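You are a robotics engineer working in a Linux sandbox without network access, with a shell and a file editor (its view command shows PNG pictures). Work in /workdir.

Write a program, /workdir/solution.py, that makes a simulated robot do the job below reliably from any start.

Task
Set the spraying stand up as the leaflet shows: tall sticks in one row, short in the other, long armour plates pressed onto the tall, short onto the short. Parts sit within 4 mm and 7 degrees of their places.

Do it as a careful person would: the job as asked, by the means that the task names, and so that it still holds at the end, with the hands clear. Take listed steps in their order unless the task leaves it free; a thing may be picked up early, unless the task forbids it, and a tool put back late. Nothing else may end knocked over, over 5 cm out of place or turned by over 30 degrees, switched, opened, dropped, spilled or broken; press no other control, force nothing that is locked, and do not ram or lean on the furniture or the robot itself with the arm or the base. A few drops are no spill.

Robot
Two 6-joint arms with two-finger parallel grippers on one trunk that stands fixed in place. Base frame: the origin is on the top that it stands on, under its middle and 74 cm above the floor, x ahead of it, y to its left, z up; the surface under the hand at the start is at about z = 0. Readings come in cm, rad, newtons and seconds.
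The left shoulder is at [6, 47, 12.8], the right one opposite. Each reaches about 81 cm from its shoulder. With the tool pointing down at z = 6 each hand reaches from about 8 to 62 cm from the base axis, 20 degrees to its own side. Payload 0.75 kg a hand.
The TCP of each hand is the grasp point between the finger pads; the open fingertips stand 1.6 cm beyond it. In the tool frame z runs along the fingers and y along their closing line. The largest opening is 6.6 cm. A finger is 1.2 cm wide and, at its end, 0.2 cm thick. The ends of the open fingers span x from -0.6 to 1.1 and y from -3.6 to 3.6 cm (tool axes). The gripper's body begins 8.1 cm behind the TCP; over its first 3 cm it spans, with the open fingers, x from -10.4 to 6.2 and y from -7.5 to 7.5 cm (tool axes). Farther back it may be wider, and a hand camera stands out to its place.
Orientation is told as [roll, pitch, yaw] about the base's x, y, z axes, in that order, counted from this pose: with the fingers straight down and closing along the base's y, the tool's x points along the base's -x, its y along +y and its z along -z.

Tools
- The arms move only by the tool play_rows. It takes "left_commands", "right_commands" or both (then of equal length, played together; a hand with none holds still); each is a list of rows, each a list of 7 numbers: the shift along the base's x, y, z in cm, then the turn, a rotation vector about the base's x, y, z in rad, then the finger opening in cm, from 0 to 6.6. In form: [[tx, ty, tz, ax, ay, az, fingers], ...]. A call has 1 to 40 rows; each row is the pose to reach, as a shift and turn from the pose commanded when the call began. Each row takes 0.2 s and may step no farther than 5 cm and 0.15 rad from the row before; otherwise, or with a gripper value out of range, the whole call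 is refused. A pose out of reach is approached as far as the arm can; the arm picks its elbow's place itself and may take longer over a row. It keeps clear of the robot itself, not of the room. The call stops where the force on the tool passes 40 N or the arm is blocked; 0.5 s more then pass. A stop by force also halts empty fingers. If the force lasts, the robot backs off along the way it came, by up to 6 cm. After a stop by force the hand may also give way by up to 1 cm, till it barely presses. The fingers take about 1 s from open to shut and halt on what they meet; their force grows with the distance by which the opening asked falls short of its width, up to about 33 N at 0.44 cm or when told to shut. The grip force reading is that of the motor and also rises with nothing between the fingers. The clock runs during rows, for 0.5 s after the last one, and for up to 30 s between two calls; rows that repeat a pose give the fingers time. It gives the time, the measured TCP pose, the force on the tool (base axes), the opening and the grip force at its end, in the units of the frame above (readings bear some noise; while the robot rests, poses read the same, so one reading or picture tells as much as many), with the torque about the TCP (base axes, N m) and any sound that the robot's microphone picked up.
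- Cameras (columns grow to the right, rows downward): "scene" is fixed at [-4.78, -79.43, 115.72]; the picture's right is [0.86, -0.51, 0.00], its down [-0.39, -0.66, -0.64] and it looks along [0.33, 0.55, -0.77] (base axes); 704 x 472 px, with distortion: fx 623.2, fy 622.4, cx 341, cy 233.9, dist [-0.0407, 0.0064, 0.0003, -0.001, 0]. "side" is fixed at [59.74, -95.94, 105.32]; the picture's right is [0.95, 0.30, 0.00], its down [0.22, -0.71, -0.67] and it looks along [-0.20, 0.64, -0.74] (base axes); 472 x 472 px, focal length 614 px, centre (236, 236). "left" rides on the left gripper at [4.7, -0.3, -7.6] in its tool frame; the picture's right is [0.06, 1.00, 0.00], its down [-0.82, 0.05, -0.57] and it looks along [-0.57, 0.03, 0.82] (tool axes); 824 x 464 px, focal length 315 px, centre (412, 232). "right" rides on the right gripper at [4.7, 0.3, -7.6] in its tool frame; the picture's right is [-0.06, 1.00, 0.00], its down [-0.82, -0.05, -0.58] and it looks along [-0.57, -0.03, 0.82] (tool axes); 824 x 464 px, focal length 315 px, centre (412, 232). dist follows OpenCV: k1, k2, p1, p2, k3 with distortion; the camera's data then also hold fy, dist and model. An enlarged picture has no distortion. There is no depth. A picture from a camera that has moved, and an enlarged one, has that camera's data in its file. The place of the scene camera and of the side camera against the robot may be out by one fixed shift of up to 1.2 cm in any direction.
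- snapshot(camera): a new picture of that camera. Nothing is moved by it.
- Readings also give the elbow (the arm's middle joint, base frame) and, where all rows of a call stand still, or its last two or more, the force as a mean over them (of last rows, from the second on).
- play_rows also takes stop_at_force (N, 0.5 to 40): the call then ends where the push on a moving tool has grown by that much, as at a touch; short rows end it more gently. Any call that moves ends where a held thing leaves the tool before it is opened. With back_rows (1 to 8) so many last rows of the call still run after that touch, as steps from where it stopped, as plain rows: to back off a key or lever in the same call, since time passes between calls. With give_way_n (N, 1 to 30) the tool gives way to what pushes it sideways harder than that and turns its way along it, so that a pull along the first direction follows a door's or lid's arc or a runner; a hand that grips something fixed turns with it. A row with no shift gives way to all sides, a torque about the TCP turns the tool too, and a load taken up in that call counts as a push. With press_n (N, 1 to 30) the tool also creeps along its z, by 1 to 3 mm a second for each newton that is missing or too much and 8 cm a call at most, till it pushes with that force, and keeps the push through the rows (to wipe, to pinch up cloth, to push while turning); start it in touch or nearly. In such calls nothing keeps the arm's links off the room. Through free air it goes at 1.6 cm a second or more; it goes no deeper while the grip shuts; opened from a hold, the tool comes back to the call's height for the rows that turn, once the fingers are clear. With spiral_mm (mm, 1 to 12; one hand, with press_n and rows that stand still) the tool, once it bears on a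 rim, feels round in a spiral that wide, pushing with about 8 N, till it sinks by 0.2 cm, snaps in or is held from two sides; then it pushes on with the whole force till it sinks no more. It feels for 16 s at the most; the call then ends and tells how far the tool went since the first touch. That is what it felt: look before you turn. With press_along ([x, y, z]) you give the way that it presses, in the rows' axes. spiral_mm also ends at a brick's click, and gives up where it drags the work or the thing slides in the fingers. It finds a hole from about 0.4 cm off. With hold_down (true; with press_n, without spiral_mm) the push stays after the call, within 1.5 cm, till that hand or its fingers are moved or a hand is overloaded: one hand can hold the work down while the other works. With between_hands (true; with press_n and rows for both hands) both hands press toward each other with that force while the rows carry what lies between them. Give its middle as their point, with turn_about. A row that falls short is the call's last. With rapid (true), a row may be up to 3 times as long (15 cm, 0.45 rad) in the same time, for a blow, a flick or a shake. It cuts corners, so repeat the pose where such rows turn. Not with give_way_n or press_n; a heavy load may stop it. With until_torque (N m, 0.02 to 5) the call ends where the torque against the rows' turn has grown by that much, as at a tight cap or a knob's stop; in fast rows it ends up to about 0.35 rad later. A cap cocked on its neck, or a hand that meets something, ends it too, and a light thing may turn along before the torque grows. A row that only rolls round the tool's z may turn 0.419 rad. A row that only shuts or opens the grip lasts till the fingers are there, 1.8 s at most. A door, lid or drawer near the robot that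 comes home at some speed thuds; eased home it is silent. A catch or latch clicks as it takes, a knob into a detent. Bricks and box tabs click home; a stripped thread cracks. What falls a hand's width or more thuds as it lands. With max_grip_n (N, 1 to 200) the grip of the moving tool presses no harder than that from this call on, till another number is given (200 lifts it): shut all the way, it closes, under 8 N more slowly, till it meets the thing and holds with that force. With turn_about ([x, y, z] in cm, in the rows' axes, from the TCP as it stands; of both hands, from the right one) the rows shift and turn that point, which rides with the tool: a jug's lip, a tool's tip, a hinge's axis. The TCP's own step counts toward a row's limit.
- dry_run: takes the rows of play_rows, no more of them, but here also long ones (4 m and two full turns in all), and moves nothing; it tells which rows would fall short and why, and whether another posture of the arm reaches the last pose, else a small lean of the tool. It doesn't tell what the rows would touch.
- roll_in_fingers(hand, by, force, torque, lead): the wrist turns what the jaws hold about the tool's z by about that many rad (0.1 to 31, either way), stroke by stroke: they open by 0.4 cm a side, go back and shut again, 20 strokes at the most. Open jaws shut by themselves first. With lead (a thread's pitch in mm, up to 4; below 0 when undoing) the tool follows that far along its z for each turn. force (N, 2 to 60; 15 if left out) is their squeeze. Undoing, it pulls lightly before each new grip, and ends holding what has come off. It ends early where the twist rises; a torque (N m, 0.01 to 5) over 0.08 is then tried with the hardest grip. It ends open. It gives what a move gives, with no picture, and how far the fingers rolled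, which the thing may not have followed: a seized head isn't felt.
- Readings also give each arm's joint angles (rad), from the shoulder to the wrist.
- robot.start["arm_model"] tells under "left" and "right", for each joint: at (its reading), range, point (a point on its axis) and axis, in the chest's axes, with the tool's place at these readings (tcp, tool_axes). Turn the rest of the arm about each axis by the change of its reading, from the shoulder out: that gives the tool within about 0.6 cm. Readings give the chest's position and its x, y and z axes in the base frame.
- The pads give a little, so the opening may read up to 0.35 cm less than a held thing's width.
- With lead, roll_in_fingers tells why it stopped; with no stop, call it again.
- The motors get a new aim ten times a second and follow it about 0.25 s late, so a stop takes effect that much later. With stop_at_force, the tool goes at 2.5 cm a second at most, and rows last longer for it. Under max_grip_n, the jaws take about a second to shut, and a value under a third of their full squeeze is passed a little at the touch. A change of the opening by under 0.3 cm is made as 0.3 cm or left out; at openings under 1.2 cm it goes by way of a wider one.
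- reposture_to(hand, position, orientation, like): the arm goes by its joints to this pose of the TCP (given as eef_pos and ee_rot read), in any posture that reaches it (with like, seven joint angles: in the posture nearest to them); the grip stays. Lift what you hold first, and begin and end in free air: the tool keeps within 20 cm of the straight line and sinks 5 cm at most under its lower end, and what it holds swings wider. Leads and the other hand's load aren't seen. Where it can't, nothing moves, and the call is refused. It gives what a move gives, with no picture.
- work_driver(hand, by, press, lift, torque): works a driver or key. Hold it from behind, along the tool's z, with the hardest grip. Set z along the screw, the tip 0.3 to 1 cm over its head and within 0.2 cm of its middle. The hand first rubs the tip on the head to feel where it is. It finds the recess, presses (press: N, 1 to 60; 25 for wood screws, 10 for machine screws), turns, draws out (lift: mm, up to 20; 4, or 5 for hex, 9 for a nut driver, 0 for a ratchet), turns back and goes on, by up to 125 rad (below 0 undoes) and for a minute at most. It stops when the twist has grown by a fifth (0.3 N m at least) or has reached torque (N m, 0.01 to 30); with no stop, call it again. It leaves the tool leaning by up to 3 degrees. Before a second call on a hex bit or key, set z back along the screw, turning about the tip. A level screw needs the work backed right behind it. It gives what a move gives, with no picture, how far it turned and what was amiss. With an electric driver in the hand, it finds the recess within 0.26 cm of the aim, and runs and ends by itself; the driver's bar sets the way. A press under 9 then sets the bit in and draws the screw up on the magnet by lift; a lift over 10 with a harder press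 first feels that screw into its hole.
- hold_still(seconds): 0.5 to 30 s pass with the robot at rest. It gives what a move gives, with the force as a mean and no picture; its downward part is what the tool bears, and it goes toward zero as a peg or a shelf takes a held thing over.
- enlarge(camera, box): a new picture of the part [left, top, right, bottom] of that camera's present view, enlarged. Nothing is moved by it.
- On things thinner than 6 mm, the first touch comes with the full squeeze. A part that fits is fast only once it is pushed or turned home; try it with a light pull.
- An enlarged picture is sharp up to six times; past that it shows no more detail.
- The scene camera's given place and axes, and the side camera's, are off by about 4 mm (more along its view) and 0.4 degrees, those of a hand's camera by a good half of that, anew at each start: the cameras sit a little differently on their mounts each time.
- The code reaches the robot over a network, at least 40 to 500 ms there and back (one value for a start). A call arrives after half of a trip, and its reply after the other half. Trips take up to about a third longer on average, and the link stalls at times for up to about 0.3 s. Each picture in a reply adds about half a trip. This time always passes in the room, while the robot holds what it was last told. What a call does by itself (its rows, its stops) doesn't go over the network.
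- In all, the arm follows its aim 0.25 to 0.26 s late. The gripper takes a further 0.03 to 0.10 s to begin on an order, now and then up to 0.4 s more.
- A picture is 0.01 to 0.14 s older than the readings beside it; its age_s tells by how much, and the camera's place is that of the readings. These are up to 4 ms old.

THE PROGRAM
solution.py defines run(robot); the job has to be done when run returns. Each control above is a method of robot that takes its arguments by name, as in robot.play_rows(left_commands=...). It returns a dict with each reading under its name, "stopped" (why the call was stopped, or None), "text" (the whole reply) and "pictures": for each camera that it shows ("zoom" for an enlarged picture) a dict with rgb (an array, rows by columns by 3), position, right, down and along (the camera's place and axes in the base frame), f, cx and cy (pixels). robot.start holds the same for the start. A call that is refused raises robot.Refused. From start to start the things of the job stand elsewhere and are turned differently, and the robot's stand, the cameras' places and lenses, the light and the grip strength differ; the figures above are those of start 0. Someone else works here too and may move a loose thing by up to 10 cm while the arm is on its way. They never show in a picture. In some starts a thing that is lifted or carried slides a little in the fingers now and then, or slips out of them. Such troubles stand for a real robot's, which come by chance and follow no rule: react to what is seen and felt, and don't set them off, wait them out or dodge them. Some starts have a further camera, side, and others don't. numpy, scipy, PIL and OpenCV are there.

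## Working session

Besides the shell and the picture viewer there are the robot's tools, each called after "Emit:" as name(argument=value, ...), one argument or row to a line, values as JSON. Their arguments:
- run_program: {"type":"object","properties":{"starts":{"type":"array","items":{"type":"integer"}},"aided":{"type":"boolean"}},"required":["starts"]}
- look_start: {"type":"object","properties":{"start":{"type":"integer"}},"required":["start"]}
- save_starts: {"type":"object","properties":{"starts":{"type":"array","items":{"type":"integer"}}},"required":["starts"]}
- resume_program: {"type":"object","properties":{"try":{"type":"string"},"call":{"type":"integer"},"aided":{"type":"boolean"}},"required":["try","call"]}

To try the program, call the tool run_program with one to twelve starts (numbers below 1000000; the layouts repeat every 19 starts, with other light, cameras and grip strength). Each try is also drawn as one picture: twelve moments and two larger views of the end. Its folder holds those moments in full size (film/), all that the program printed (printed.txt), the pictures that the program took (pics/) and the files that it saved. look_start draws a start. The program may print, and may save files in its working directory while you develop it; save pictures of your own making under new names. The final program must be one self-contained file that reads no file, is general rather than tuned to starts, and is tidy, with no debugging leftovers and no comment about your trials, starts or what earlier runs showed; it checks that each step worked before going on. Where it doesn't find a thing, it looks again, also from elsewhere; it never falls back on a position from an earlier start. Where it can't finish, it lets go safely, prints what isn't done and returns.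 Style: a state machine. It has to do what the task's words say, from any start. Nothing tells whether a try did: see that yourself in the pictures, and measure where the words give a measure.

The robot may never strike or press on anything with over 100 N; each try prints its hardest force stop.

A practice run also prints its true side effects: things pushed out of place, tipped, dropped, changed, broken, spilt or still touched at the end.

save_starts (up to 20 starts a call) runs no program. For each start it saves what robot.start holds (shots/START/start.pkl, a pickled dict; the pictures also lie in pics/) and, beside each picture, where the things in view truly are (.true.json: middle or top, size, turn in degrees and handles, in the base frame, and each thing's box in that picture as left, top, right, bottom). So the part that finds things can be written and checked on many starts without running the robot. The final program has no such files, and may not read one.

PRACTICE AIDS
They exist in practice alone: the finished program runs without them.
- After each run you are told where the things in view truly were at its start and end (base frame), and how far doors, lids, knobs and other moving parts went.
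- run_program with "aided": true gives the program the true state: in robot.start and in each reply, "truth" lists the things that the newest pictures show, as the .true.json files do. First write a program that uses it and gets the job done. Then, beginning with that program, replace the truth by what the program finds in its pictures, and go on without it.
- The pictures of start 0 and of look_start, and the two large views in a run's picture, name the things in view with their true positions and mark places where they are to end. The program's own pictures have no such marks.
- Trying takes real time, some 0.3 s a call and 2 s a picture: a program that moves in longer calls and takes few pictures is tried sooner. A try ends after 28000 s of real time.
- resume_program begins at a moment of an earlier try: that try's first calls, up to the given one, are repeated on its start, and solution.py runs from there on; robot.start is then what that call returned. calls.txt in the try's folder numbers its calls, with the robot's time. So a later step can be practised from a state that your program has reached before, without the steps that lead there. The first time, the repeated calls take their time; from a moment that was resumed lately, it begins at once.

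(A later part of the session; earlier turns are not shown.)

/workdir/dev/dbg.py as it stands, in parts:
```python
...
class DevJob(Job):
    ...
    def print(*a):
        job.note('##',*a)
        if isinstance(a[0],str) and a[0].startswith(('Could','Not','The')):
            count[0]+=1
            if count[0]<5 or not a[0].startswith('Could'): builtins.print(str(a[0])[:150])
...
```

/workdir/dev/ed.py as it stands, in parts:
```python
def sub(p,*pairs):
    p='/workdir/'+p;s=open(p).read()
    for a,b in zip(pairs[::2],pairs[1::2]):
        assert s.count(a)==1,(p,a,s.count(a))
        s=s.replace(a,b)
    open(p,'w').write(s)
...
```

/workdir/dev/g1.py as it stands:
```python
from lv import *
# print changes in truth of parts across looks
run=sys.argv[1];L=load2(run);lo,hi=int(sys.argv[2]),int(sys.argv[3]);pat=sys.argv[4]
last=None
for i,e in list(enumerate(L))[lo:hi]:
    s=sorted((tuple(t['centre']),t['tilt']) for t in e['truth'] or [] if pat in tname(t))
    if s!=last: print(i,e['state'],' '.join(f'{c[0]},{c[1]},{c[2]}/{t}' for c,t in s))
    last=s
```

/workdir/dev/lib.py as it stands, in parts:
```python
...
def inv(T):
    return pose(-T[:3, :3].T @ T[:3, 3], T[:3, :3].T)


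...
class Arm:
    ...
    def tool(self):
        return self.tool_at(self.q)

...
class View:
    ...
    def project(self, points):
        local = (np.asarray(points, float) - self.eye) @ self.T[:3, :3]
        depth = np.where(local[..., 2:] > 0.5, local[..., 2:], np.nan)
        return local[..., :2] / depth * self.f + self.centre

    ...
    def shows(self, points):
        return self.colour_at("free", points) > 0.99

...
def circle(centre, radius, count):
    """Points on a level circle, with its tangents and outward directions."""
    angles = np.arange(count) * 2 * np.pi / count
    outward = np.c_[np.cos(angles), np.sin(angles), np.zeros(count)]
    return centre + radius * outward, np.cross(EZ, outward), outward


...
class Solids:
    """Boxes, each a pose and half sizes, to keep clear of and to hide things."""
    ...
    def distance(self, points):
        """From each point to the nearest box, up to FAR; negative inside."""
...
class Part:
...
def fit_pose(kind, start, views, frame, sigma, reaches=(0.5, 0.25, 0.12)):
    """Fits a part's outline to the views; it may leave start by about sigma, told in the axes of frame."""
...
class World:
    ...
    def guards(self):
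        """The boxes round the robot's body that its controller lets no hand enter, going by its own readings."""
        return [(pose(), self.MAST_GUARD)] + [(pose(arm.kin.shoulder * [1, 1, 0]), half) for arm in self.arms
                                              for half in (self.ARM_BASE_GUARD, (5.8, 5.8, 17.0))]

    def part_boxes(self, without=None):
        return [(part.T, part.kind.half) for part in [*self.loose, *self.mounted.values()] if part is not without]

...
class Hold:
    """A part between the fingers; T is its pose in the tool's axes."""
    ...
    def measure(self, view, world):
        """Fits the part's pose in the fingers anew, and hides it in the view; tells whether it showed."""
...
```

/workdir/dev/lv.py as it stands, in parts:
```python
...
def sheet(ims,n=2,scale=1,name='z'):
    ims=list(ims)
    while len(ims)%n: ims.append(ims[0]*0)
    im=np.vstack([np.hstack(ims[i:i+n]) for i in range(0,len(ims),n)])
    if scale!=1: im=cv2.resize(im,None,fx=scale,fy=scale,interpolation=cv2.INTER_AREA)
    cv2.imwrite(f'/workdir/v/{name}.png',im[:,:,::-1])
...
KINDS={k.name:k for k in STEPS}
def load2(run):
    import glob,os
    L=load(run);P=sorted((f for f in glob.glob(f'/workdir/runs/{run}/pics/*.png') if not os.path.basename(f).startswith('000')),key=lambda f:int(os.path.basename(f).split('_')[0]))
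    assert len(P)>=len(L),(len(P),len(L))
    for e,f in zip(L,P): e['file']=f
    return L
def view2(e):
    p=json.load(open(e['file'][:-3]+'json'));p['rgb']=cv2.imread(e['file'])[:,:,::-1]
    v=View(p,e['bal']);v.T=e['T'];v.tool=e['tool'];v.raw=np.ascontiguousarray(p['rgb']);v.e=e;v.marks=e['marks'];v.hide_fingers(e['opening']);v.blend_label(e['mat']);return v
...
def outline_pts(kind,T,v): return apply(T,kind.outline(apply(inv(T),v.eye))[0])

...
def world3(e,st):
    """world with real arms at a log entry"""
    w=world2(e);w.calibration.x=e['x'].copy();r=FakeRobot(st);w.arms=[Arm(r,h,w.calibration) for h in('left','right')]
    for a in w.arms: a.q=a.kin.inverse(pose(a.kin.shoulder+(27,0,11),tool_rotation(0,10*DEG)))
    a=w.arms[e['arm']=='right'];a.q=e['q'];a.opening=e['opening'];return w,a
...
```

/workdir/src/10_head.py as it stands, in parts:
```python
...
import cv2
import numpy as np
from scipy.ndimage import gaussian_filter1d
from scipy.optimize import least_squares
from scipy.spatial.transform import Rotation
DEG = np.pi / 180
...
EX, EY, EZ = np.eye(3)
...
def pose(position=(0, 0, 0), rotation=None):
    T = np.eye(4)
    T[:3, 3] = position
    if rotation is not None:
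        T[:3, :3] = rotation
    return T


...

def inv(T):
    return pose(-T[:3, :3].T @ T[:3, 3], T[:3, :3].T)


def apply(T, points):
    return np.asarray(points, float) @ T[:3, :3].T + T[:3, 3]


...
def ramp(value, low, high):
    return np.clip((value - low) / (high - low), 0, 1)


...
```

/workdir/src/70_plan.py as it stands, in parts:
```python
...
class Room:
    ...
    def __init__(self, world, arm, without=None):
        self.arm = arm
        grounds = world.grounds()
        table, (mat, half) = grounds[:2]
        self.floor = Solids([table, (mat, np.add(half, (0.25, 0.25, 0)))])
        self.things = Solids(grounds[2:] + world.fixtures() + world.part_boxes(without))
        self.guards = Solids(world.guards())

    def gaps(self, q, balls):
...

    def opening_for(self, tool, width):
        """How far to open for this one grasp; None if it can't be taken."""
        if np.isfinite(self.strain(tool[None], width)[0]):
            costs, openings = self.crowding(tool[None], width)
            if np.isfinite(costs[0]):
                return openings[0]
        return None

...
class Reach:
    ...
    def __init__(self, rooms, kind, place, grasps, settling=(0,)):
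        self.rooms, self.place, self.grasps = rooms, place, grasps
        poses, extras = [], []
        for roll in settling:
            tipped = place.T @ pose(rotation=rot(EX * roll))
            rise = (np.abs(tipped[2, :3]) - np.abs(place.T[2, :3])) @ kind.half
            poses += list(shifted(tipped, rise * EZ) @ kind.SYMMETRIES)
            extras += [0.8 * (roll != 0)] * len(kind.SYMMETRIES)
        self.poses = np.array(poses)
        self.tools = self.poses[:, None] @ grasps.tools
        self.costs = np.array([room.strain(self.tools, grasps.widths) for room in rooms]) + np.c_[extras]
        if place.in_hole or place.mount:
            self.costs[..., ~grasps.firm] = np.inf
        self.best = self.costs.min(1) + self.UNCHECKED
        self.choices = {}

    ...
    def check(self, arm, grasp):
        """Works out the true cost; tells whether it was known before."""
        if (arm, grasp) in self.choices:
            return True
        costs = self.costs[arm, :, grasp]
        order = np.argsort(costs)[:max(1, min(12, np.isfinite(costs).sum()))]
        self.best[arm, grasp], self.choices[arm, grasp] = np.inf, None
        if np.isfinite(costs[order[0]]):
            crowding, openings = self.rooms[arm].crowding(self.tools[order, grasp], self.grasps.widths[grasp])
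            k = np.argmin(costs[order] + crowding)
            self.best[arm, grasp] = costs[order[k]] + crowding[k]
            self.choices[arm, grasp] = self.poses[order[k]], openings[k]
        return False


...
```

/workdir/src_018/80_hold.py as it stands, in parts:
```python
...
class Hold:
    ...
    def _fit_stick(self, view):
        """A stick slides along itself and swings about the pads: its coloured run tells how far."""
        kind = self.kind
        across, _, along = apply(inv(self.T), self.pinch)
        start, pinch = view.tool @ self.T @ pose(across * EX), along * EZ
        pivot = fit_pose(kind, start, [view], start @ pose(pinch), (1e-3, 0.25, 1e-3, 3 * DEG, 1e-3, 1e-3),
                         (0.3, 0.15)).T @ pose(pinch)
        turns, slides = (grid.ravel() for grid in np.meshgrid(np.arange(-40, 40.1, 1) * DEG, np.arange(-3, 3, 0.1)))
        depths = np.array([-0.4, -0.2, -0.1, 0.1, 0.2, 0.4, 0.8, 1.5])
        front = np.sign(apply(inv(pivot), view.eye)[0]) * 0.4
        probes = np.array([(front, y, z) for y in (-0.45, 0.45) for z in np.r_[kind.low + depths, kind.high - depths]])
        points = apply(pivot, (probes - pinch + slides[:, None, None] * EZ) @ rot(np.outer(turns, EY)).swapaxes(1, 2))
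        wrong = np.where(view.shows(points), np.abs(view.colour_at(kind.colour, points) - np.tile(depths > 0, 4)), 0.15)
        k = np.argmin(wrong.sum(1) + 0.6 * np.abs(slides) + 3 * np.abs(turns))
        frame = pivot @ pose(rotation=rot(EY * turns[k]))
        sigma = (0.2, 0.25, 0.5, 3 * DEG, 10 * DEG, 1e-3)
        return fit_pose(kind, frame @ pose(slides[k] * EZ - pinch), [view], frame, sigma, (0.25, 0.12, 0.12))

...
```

View /workdir/v/z.png

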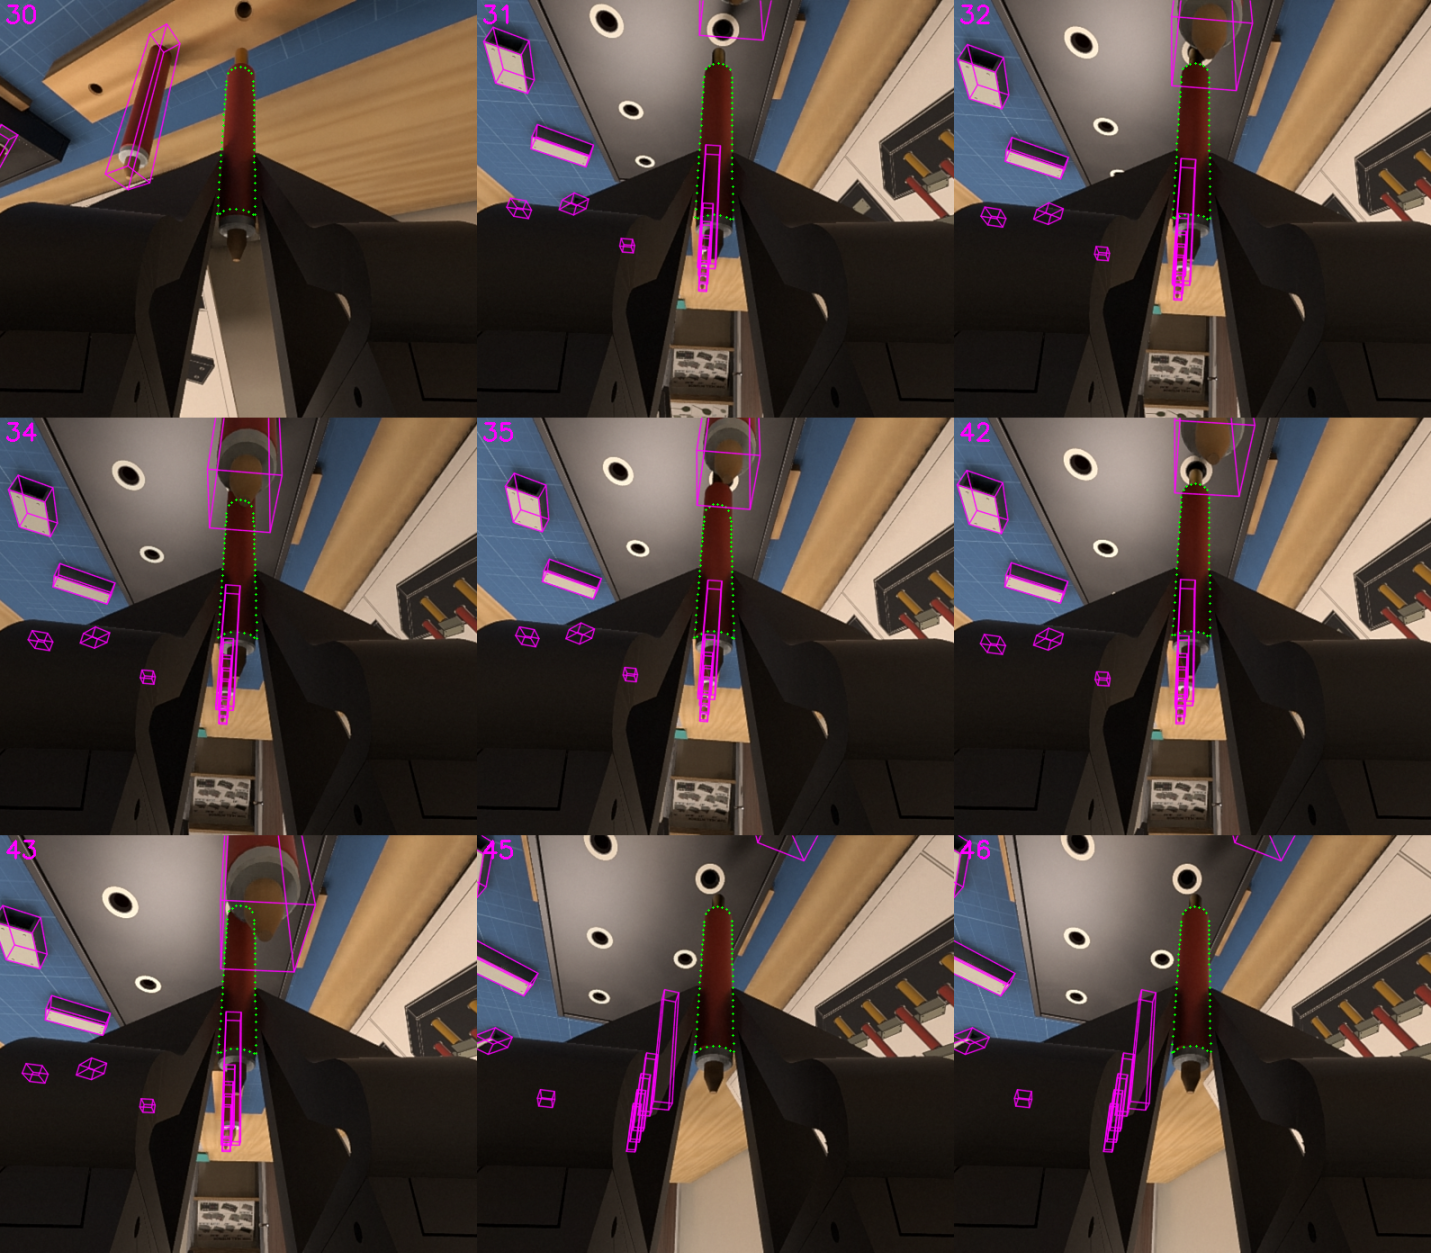

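```bash
cd /workdir/dev; cat e2.py | head -40; python - <<'E'
from lv import *
L=load2('018_start25');ims=[]
for i in (44,45,46):
    e=L[i];v=view2(e);w,a=world3(e,25);k,T,wd=e['hold'];h=Hold(a,Part(KINDS[k],a.tool@T),wd)
    e0=L[30];h0=Hold(a,Part(KINDS[k],a.tool@e0['hold'][1]),wd);h.pinch=h0.pinch;h.T=T
    print(h.measure(v,w),h.fit.found,h.fit.seen,T[:3,3],(inv(v.tool)@h.fit.T)[:3,3],T[:3,2],(inv(v.tool)@h.fit.T)[:3,2],h.pinch)
    im=(v.raw.astype(float)*1.8).clip(0,255).astype(np.uint8)
    for p in v.project(outline_pts(KINDS[k],h.fit.T,v)): cv2.circle(im,tuple(p.round().astype(int)),1,(0,255,0),-1)
    ims+=[im[:300,330:500],np.dstack([v.masks['red']]*3)[:300,330:500]]
sheet(ims,6,1.4)
E
```

```text
from lv import *
from e1 import RUNS
import multiprocessing as mp
# in-hand plate fits vs truth
class A: pass
def one(a):
    run,st,i,e=a;v=view2(e);w=world2(e);W=to_true(e,st);kind=KINDS[e['hold'][0]];arm=A();arm.tool=v.tool;arm.opening=e['opening']
    rng=np.random.default_rng(i);out=[]
    ts=[t for t in e['truth'] or [] if tname(t)==kind.name]
    if not ts: return []
    t=min(ts,key=lambda t:np.linalg.norm(apply(W,v.tool[:3,3])-t['centre']))
    for k in range(2):
        T0=e['hold'][1] if k==0 else Hold.PADS@pose((rng.normal(0,.25),0,rng.normal(0,.25)),rot(EY*rng.normal(0,7)*DEG))@inv(Hold.PADS)@e['hold'][1]
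        h=Hold(arm,Part(kind,v.tool@T0),e['hold'][2]);fr=v.masks['free'];ok=h.measure(v,w);v.masks['free']=fr;T=W@v.tool@h.T
        foot=apply(T,-kind.half*EZ);err=T[:3,3]-t['centre']
        out.append((run,i,k,ok,h.fit.found,*(v.tool[:3,:3].T@err),np.degrees(np.arccos(T[2,2]))-t['tilt'],(np.degrees(np.arctan2(T[1,0],T[0,0]))-t['yaw']+90)%180-90,h.T))
    return out
if __name__=='__main__':
    jobs=[]
    for run,st in RUNS:
        L=load2(run);jobs+=[(run,st,i,e) for i,e in enumerate(L) if e['hold'] and 'plate' in e['hold'][0] and e['marks']]
    with mp.Pool(2) as P: R=sum(P.map(one,jobs,8),[])
    pickle.dump(R,open('/workdir/v/e2.pkl','wb'))
    for k in(0,1):
        X=np.array([r[3:10] for r in R if r[2]==k],float);print(k,len(X),'ok',X[:,0].mean().round(3),'found',np.percentile(X[:,1],[0,5,25,50]),'mean',X[:,2:].mean(0),'sd',X[:,2:].std(0),'p98',np.percentile(np.abs(X[:,2:]),98,axis=0))
    D=np.array([offset(a[10],b[10]) for a,b in zip(R[::2],R[1::2])])*[1,1,1,57,57,57];print('repeat p90',np.percentile(np.abs(D),90,axis=0),'max',np.abs(D).max(0))
True 0.85 1.0 [0.78 0.07 2.76] [0.8  0.08 2.98] [-0.35 -0.   -0.94] [-0.4  -0.   -0.93] [0.17 0.   0.89]
False 0.34210526315789475 0.6333333333333333 [0.8  0.08 2.98] [3.79 0.35 3.17] [-0.4  -0.   -0.93] [-1.32 -0.03 -0.78] [0.17 0.   0.89]
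False 0.34210526315789475 0.6333333333333333 [0.8  0.08 2.98] [3.77 0.35 3.18] [-0.4  -0.   -0.93] [-1.31 -0.03 -0.79] [0.17 0.   0.89]
```

View /workdir/v/z.png

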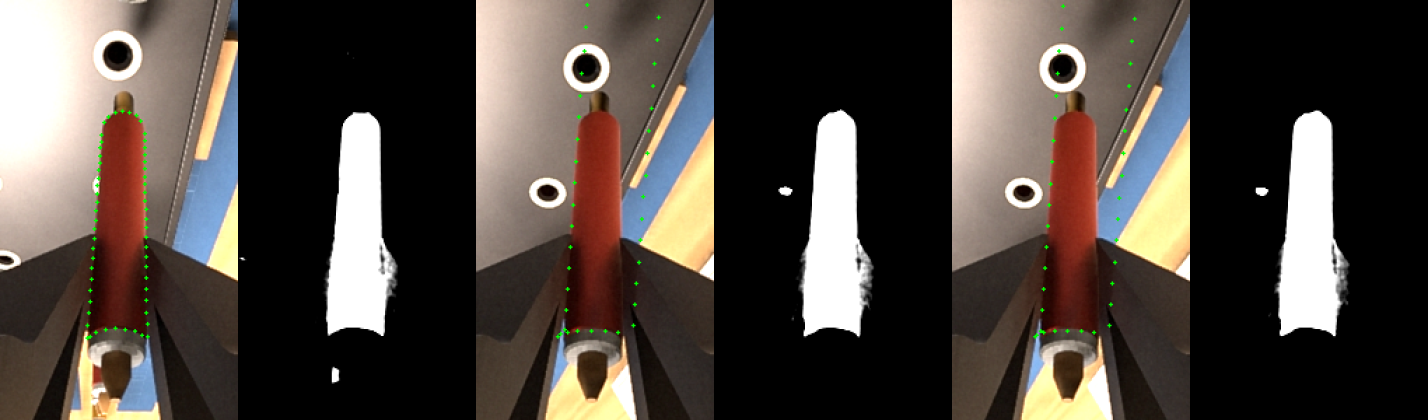

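```bash
cd /workdir/dev; python - <<'E'
from ed import *
sub('src/10_head.py','''def inv(T):
    return pose(-T[:3, :3].T @ T[:3, 3], T[:3, :3].T)


''','','import numpy as np\n','import numpy as np\nfrom numpy.linalg import inv\n')
sub('src/70_plan.py','''        self.guards = Solids(world.guards())
''','''        self.parts, self.guards = Solids(world.part_boxes(without)), Solids(world.guards())
''','''    def opening_for(''','''    def obscurity(self, tools, point):
        """From 0 to 1, how nearly other parts hide this point from the hand's camera while both come down."""
        line = point + np.linspace(0.25, 0.9, 12)[:, None, None] * ((tools @ self.arm.eye)[:, :3, 3] - point)
        return ramp(self.parts.distance(np.vstack([line + lift * EZ for lift in (0.8, 2.0)])).min(0), 0.6, 0.1)

    def opening_for(''',
'''            k = np.argmin(costs[order] + crowding)
''','''            if self.place.in_hole or self.place.mount:
                crowding += 1.5 * self.rooms[arm].obscurity(self.tools[order, grasp], self.base)
            k = np.argmin(costs[order] + crowding)
''','''        self.rooms, self.place, self.grasps = rooms, place, grasps
''','''        self.rooms, self.place, self.grasps = rooms, place, grasps
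        self.base = apply(place.T, kind.hull[:, 2].min() * EZ)
''')
sub('src/80_hold.py','''        pivot = fit_pose(kind, start, [view], start @ pose(pinch), (1e-3, 0.25, 1e-3, 3 * DEG, 1e-3, 1e-3),
                         (0.3, 0.15)).T @ pose(pinch)
''','''        fit = fit_pose(kind, start, [view], start @ pose(pinch), (1e-3, 0.25, 1e-3, 3 * DEG, 1e-3, 1e-3), (0.3, 0.15))
        if not view.shows(apply(fit.T, kind.low * EZ)):
            return fit
        pivot = fit.T @ pose(pinch)
''')
E
./build.sh >/dev/null; grep -n "TURN\|THUMB\|INSPECT\|##" ../runs/018_start26/trace.txt | cut -c1-150; grep -B1 -A3 "TURN>" ../runs/018_start26/trace.txt | cut -c1-150; cat g4.py
```

```text
182:CHOOSE>INSPECT call 561-561 look 153 t None cpu 0.0 
183:INSPECT>CHOOSE call 561-563 look 154 t None cpu 0.5 
184:CHOOSE>TURN call 563-563 look 154 t None cpu 0.0 
185:TURN>CHECK call 563-571 look 155 t 1177.7 cpu 0.2 
187:CHOOSE>TURN call 572-572 look 156 t None cpu 0.0 
188:TURN>CHECK call 572-581 look 157 t 1202.0 cpu 0.2 
190:CHOOSE>TURN call 582-582 look 158 t None cpu 0.0 
191:TURN>CHECK call 582-591 look 159 t 1221.2 cpu 0.2 
193:CHOOSE>INSPECT call 592-592 look 160 t None cpu 0.0 
194:INSPECT>CHOOSE call 592-594 look 161 t None cpu 0.4 
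195:CHOOSE>INSPECT call 594-594 look 161 t None cpu 0.0 
196:INSPECT>CHOOSE call 594-596 look 162 t None cpu 0.3 
197:CHOOSE>TURN call 596-596 look 162 t None cpu 0.0 
198:TURN>CHECK call 596-608 look 163 t 1260.6 cpu 0.2 
200:CHOOSE>INSPECT call 609-609 look 164 t None cpu 0.0 
201:INSPECT>CHOOSE call 609-611 look 165 t None cpu 0.1 
202:CHOOSE>INSPECT call 611-611 look 165 t None cpu 0.0 
203:INSPECT>CHOOSE call 611-613 look 166 t None cpu 0.5 
204:CHOOSE>INSPECT call 613-613 look 166 t None cpu 0.0 
205:INSPECT>CHOOSE call 613-615 look 167 t None cpu 0.2 
206:CHOOSE>INSPECT call 615-615 look 167 t None cpu 0.0 
207:INSPECT>CHOOSE call 615-617 look 168 t None cpu 0.5 
208:CHOOSE>INSPECT call 617-617 look 168 t None cpu 0.0 
209:INSPECT>CHOOSE call 617-619 look 169 t None cpu 0.2 
210:CHOOSE>INSPECT call 619-619 look 169 t None cpu 0.0 
211:INSPECT>FINISH call 619-619 look 169 t None cpu 0.0 
212:## The stand is set up.
CHOOSE>TURN call 563-563 look 154 t None cpu 0.0 
TURN>CHECK call 563-571 look 155 t 1177.7 cpu 0.2 
CHECK>CHOOSE call 571-572 look 156 t None cpu 1.6 [ 0.  0.  0.  0.  0. -0.]True
CHOOSE>TURN call 572-572 look 156 t None cpu 0.0 
TURN>CHECK call 572-581 look 157 t 1202.0 cpu 0.2 
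CHECK>CHOOSE call 581-582 look 158 t None cpu 1.9 [0.   0.   0.   0.   0.   0.01]True
CHOOSE>TURN call 582-582 look 158 t None cpu 0.0 
TURN>CHECK call 582-591 look 159 t 1221.2 cpu 0.2 
CHECK>CHOOSE call 591-592 look 160 t None cpu 1.5 [-0.04 -0.03  0.03  0.28  0.7  -0.8 ]True
CHOOSE>INSPECT call 592-592 look 160 t None cpu 0.0 
INSPECT>CHOOSE call 592-594 look 161 t None cpu 0.4 
--
CHOOSE>TURN call 596-596 look 162 t None cpu 0.0 
TURN>CHECK call 596-608 look 163 t 1260.6 cpu 0.2 
CHECK>CHOOSE call 608-609 look 164 t None cpu 0.7 [ 0.  0.  0.  0.  0. -0.]True
CHOOSE>INSPECT call 609-609 look 164 t None cpu 0.0 
INSPECT>CHOOSE call 609-611 look 165 t None cpu 0.1 
from lv import *
import re,glob
rows=[]
for d in sorted(sum((glob.glob(f'/workdir/runs/{p}_start*') for p in sys.argv[1].split(',')),[])):
    C=pickle.load(open(d+'/calls.pkl','rb'))
    for l in open(d+'/trace.txt'):
        m=re.match(r'PRESS>RELEASE call (\d+)-(\d+)',l)
        if not m: continue
        a,b=int(m[1]),int(m[2]);h='left' if 'left_commands' in C[a][1] else 'right'
        T0=C[a-1][2]['truth'];tcp=np.array(C[a][2][h+'_eef_pos'])
        pl=[t for t in T0 if 'plate' in t['name']]
        if not pl: continue
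        p0=min(pl,key=lambda t:np.linalg.norm(t['centre']-tcp));st=[t for t in T0 if 'stick' in t['name'] and t['centre'][2] in(6.5,5.0)]
        own=[t for t in st if np.linalg.norm(np.subtract(t['centre'],p0['centre'])[:2])<1];oth=[t for t in st if t not in own]
        if not own: continue
        hole=np.array(own[0]['centre']);seat=11.2 if hole[2]>6 else 8.2;seq=[];prev=T0
        for i in range(a,b+1):
            T=C[i][2]['truth'];f=lambda t0,TT:min([t for t in TT if t['name']==t0['name']],key=lambda t:np.linalg.norm(np.subtract(t['centre'],t0['centre'])))
            p=f(p0,T);o=f(own[0],T);dy=max([abs((f(t,T)['yaw']-f(t,prev)['yaw']+180)%360-180) for t in oth] or [0]);prev=T
            seq.append((p['centre'][2]-seat,*np.subtract(p['centre'],hole)[:2],o['tilt'],p['tilt'],dy,C[i][2].get('heard')=='snap'))
        rows.append((d[-11:],a,h[0],p0['name'][0],len(oth),np.array(seq)))
pickle.dump(rows,open('/workdir/v/g4.pkl','wb'))
print(len(rows),np.percentile([r[5][:,5].sum() for r in rows],[10,25,50,75,90,95,100]))
for r in sorted(rows,key=lambda r:-r[5][:,5].sum())[:int(sys.argv[2])]+sorted(rows,key=lambda r:r[5][:,5].sum())[:int(sys.argv[3])]:
    print(*r[:5],' | '.join(f'{z:.1f} {x:.1f},{y:.1f} t{t:.0f}'+(f' J{j:.0f}' if j else '')+'*'*int(s) for z,x,y,t,pt,j,s in r[5][1:]))
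```

```bash
cd /workdir/dev; python g4.py 018 12 8 | cut -c1-330; python g1.py 018_start26 150 170 plate | cut -c1-250|head -5; python - <<'E'
from lv import *
L=load2('018_start26')
for i in (152,153,156,158,160,161,162,164): print(i,[(t['centre'][1],t['yaw']) for t in L[i]['truth'] if 'plate' in t['name']])
E
```

```text
90 [  0.   0.   0.   0.   0.   1. 351.]
018_start26 488 r s 7 0.7 -0.1,-0.1 t0 | 0.2 -0.1,-0.1 t0 J176 | 0.1 -0.1,-0.2 t1 J175 | 0.1 -0.1,-0.2 t2 | 0.1 -0.1,-0.3 t2 | 0.1 -0.1,-0.2 t1 | 0.0 0.0,-0.2 t0 | 0.0 0.0,-0.1 t0 | 0.0 0.0,-0.1 t0 | -0.1 -0.1,-0.2 t1* | 0.0 -0.1,-0.2 t2 | 0.0 0.0,-0.1 t0
018_start21 189 r l 3 0.5 0.0,-0.1 t0 | 0.2 0.0,-0.5 t3 J71 | 0.1 -0.1,-0.5 t2 J74 | 0.1 -0.1,-0.6 t4 J178 | 0.0 -0.1,-0.6 t4* | 0.0 -0.1,-0.6 t4 | 0.0 -0.1,-0.1 t0
018_start29 432 l s 7 0.7 0.0,0.1 t0 | 0.3 -0.2,-0.1 t3 J73 | 0.2 -0.2,0.0 t3 J1 | 0.1 0.0,0.1 t1 | 0.1 0.0,0.2 t1 | 0.0 0.0,0.2 t1 | 0.0 0.0,0.1 t1 | 0.0 0.0,0.1 t1 | 0.0 -0.1,0.0 t2 | 0.0 0.0,0.2 t1* | 0.0 0.0,0.2 t1 | 0.0 0.1,0.1 t0
018_start29 462 r s 7 1.1 0.0,0.0 t0 | 0.7 0.1,0.1 t0 | 0.1 0.1,0.0 t1 J20 | 0.1 0.0,0.0 t1 J3 | 0.1 0.0,0.0 t1 | 0.1 0.0,0.0 t1 | 0.0 0.0,-0.1 t1 | 0.0 0.0,-0.1 t0 | -0.1 0.0,0.0 t1* | 0.0 0.1,0.0 t1 | 0.0 0.0,0.0 t0
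018_start22 185 l l 3 0.3 -0.4,0.2 t2 | 0.2 -0.4,0.4 t3 | 0.1 -0.3,0.4 t3 | 0.1 -0.3,0.4 t3 | 0.0 -0.3,0.3 t2 | 0.0 -0.3,0.4 t3 | 0.0 -0.2,0.4 t2 | 0.0 -0.3,0.3 t3* | 0.0 -0.3,0.3 t2 J1 | 0.0 -0.1,0.1 t0
018_start22 214 r l 3 0.5 0.1,-0.1 t0 | 0.2 0.0,-0.1 t0 J1 | 0.1 0.1,-0.1 t1 | 0.1 0.2,-0.1 t1 | 0.1 0.2,-0.1 t1 | 0.0 0.2,-0.1 t1 | 0.0 0.1,-0.2 t1 | 0.0 0.1,-0.2 t1* | 0.2 0.1,-0.1 t1 | 0.0 0.0,-0.1 t0
018_start35 449 l s 7 0.2 -0.1,0.2 t3 | 0.2 -0.3,0.4 t5 | 0.2 -0.4,0.4 t6 | 0.1 -0.4,0.4 t6 | 0.0 -0.2,0.3 t4 | 0.0 -0.1,0.1 t1* | 0.0 -0.1,0.1 t1 J1 | 0.0 0.0,0.0 t0
018_start21 154 l l 3 0.8 0.0,-0.1 t0 | 0.5 0.0,-0.1 t0 | 0.4 0.0,-0.1 t0 | 0.1 0.0,0.2 t1 | 0.1 0.0,0.0 t0 | 0.0 0.1,0.0 t0 | 0.0 0.0,0.0 t1 | 0.0 0.0,0.0 t1 | 0.0 0.0,0.1 t1 | 0.0 0.0,0.0 t1 | 0.0 0.0,0.0 t0 | 0.0 0.0,0.0 t0* | 0.0 0.0,0.0 t0 | 0.0 0.0,-0.1 t0
018_start21 214 r l 2 0.3 -0.1,0.0 t1 | 0.1 -0.1,-0.1 t1 | 0.1 -0.1,0.0 t0 | 0.1 -0.1,0.0 t0 | 0.1 -0.2,-0.1 t1 | 0.0 -0.2,-0.1 t1 | 0.0 -0.2,-0.1 t1 | 0.0 -0.2,-0.2 t1 | 0.0 -0.1,-0.1 t0 | 0.0 -0.2,-0.1 t1 | -0.1 -0.1,0.0 t0* | 0.0 0.0,0.0 t0 | 0.0 -0.1,0.0 t0
018_start22 264 r l 3 0.5 -0.1,0.0 t0 | 0.2 -0.1,0.0 t1 | 0.2 -0.2,-0.1 t1 | 0.1 -0.1,-0.1 t1 | 0.1 -0.1,-0.1 t1 | 0.1 -0.2,-0.1 t1 | 0.1 -0.2,-0.1 t1 | 0.1 -0.1,-0.1 t1 | 0.0 -0.2,-0.1 t1 | 0.0 -0.1,-0.1 t1 | 0.0 -0.2,-0.1 t1 | 0.0 -0.2,-0.1 t1* | 0.0 -0.2,-0.1 t1 | 0.0 -0.1,0.0 t0
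018_start22 322 l l 3 0.4 0.0,-0.2 t0 | 0.2 0.0,-0.2 t1 | 0.1 0.1,-0.2 t1 | 0.0 0.0,-0.1 t0 | 0.0 0.1,-0.1 t0* | 0.2 0.1,-0.1 t1 | 0.0 0.0,-0.1 t0
018_start22 467 r s 7 0.2 -0.1,-0.1 t2 | 0.1 -0.1,-0.1 t2 | 0.1 -0.1,-0.2 t2 | 0.1 -0.1,-0.1 t2 | 0.1 -0.1,-0.2 t2 | 0.0 -0.1,-0.2 t2 | 0.0 -0.2,-0.2 t3 | 0.0 -0.2,-0.2 t3 | 0.0 -0.2,-0.2 t3* | 0.0 -0.1,-0.1 t2 | 0.0 0.0,0.0 t0
018_start21 154 l l 3 0.8 0.0,-0.1 t0 | 0.5 0.0,-0.1 t0 | 0.4 0.0,-0.1 t0 | 0.1 0.0,0.2 t1 | 0.1 0.0,0.0 t0 | 0.0 0.1,0.0 t0 | 0.0 0.0,0.0 t1 | 0.0 0.0,0.0 t1 | 0.0 0.0,0.1 t1 | 0.0 0.0,0.0 t1 | 0.0 0.0,0.0 t0 | 0.0 0.0,0.0 t0* | 0.0 0.0,0.0 t0 | 0.0 0.0,-0.1 t0
018_start21 214 r l 2 0.3 -0.1,0.0 t1 | 0.1 -0.1,-0.1 t1 | 0.1 -0.1,0.0 t0 | 0.1 -0.1,0.0 t0 | 0.1 -0.2,-0.1 t1 | 0.0 -0.2,-0.1 t1 | 0.0 -0.2,-0.1 t1 | 0.0 -0.2,-0.2 t1 | 0.0 -0.1,-0.1 t0 | 0.0 -0.2,-0.1 t1 | -0.1 -0.1,0.0 t0* | 0.0 0.0,0.0 t0 | 0.0 -0.1,0.0 t0
018_start22 264 r l 3 0.5 -0.1,0.0 t0 | 0.2 -0.1,0.0 t1 | 0.2 -0.2,-0.1 t1 | 0.1 -0.1,-0.1 t1 | 0.1 -0.1,-0.1 t1 | 0.1 -0.2,-0.1 t1 | 0.1 -0.2,-0.1 t1 | 0.1 -0.1,-0.1 t1 | 0.0 -0.2,-0.1 t1 | 0.0 -0.1,-0.1 t1 | 0.0 -0.2,-0.1 t1 | 0.0 -0.2,-0.1 t1* | 0.0 -0.2,-0.1 t1 | 0.0 -0.1,0.0 t0
018_start22 322 l l 3 0.4 0.0,-0.2 t0 | 0.2 0.0,-0.2 t1 | 0.1 0.1,-0.2 t1 | 0.0 0.0,-0.1 t0 | 0.0 0.1,-0.1 t0* | 0.2 0.1,-0.1 t1 | 0.0 0.0,-0.1 t0
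018_start22 467 r s 7 0.2 -0.1,-0.1 t2 | 0.1 -0.1,-0.1 t2 | 0.1 -0.1,-0.2 t2 | 0.1 -0.1,-0.1 t2 | 0.1 -0.1,-0.2 t2 | 0.0 -0.1,-0.2 t2 | 0.0 -0.2,-0.2 t3 | 0.0 -0.2,-0.2 t3 | 0.0 -0.2,-0.2 t3* | 0.0 -0.1,-0.1 t2 | 0.0 0.0,0.0 t0
018_start22 499 r s 7 0.4 0.0,-0.1 t0 | 0.2 0.0,-0.2 t2 | 0.1 0.0,-0.1 t1 | 0.0 0.0,-0.1 t1* | 0.0 0.1,0.0 t1 | 0.0 0.1,0.1 t0
018_start22 550 l s 7 0.1 -0.1,0.2 t1 | 0.1 -0.2,0.2 t2 | 0.1 -0.3,0.3 t3 | 0.1 -0.3,0.4 t4 | 0.1 -0.3,0.3 t3 | 0.0 -0.2,0.3 t3 | 0.0 -0.2,0.2 t2 | 0.0 -0.1,0.1 t1* | 0.0 -0.1,0.1 t1 | 0.0 -0.1,0.1 t0
018_start24 147 r l 3 0.4 -0.2,-0.1 t0 | 0.2 -0.1,0.0 t0 | 0.1 -0.1,0.0 t0 | 0.1 -0.1,0.0 t0 | 0.1 -0.1,0.0 t0 | 0.1 -0.1,0.0 t0 | 0.1 -0.1,0.0 t0 | 0.1 -0.1,-0.1 t1 | 0.0 -0.1,-0.1 t1 | 0.0 -0.1,0.0 t1 | 0.0 -0.2,-0.1 t1 | 0.0 -0.2,-0.1 t1 | 0.0 -0.2,-0.2 t1* | 0.0 -0.2,-0.1 t1 | 0.0 -0.1,-0.1 t0
150 ALIGN 38.7,-2.8,8.2/0 38.7,2.6,8.2/0 38.7,8.0,8.2/0 38.9,-8.0,10.9/1 44.1,-8.1,11.2/0 44.1,-2.8,11.2/0 44.1,2.6,11.2/0 44.1,8.0,11.2/0
151 ALIGN 38.7,-8.2,9.5/1 38.7,-2.8,8.2/0 38.7,2.6,8.2/0 38.7,8.0,8.2/0 44.1,-8.1,11.2/0 44.1,-2.8,11.2/0 44.1,2.6,11.2/0 44.1,8.0,11.2/0
152 CHECK 38.7,-8.2,8.2/0 38.7,-2.8,8.2/0 38.7,2.6,8.2/0 38.7,8.0,8.2/0 44.1,-8.2,11.2/0 44.1,-2.8,11.2/0 44.1,2.6,11.2/0 44.1,8.0,11.2/0
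163 CHECK 38.7,-8.2,8.2/0 38.7,-2.8,8.2/0 38.7,2.6,8.2/0 38.7,8.0,8.2/0 44.1,-8.2,11.2/0 44.1,-2.8,11.2/0 44.1,2.6,11.2/0 44.2,8.0,11.2/0
152 [(2.6, 99.0), (-2.8, -97.0), (8.0, -108.0), (-8.2, 96.0), (-2.8, 90.0), (8.0, 89.0), (2.6, -90.0), (-8.2, 89.0)]
153 [(2.6, 99.0), (-2.8, -97.0), (8.0, -108.0), (-8.2, 96.0), (-2.8, 90.0), (8.0, 89.0), (2.6, -90.0), (-8.2, 89.0)]
156 [(2.6, 90.0), (-2.8, -97.0), (8.0, -108.0), (-8.2, 96.0), (-2.8, 90.0), (8.0, 89.0), (2.6, -90.0), (-8.2, 89.0)]
158 [(2.6, 90.0), (-2.8, -88.0), (8.0, -108.0), (-8.2, 96.0), (-2.8, 90.0), (8.0, 89.0), (2.6, -90.0), (-8.2, 89.0)]
160 [(2.6, 90.0), (-2.8, -88.0), (8.0, -108.0), (-8.2, 89.0), (-2.8, 90.0), (8.0, 89.0), (2.6, -90.0), (-8.2, 89.0)]
161 [(2.6, 90.0), (-2.8, -88.0), (8.0, -108.0), (-8.2, 89.0), (-2.8, 90.0), (8.0, 89.0), (2.6, -90.0), (-8.2, 89.0)]
162 [(2.6, 90.0), (-2.8, -88.0), (8.0, -108.0), (-8.2, 89.0), (-2.8, 90.0), (8.0, 89.0), (2.6, -90.0), (-8.2, 89.0)]
164 [(2.6, 90.0), (-2.8, -88.0), (8.0, -91.0), (-8.2, 89.0), (-2.8, 90.0), (8.0, 89.0), (2.6, -90.0), (-8.2, 89.0)]
```

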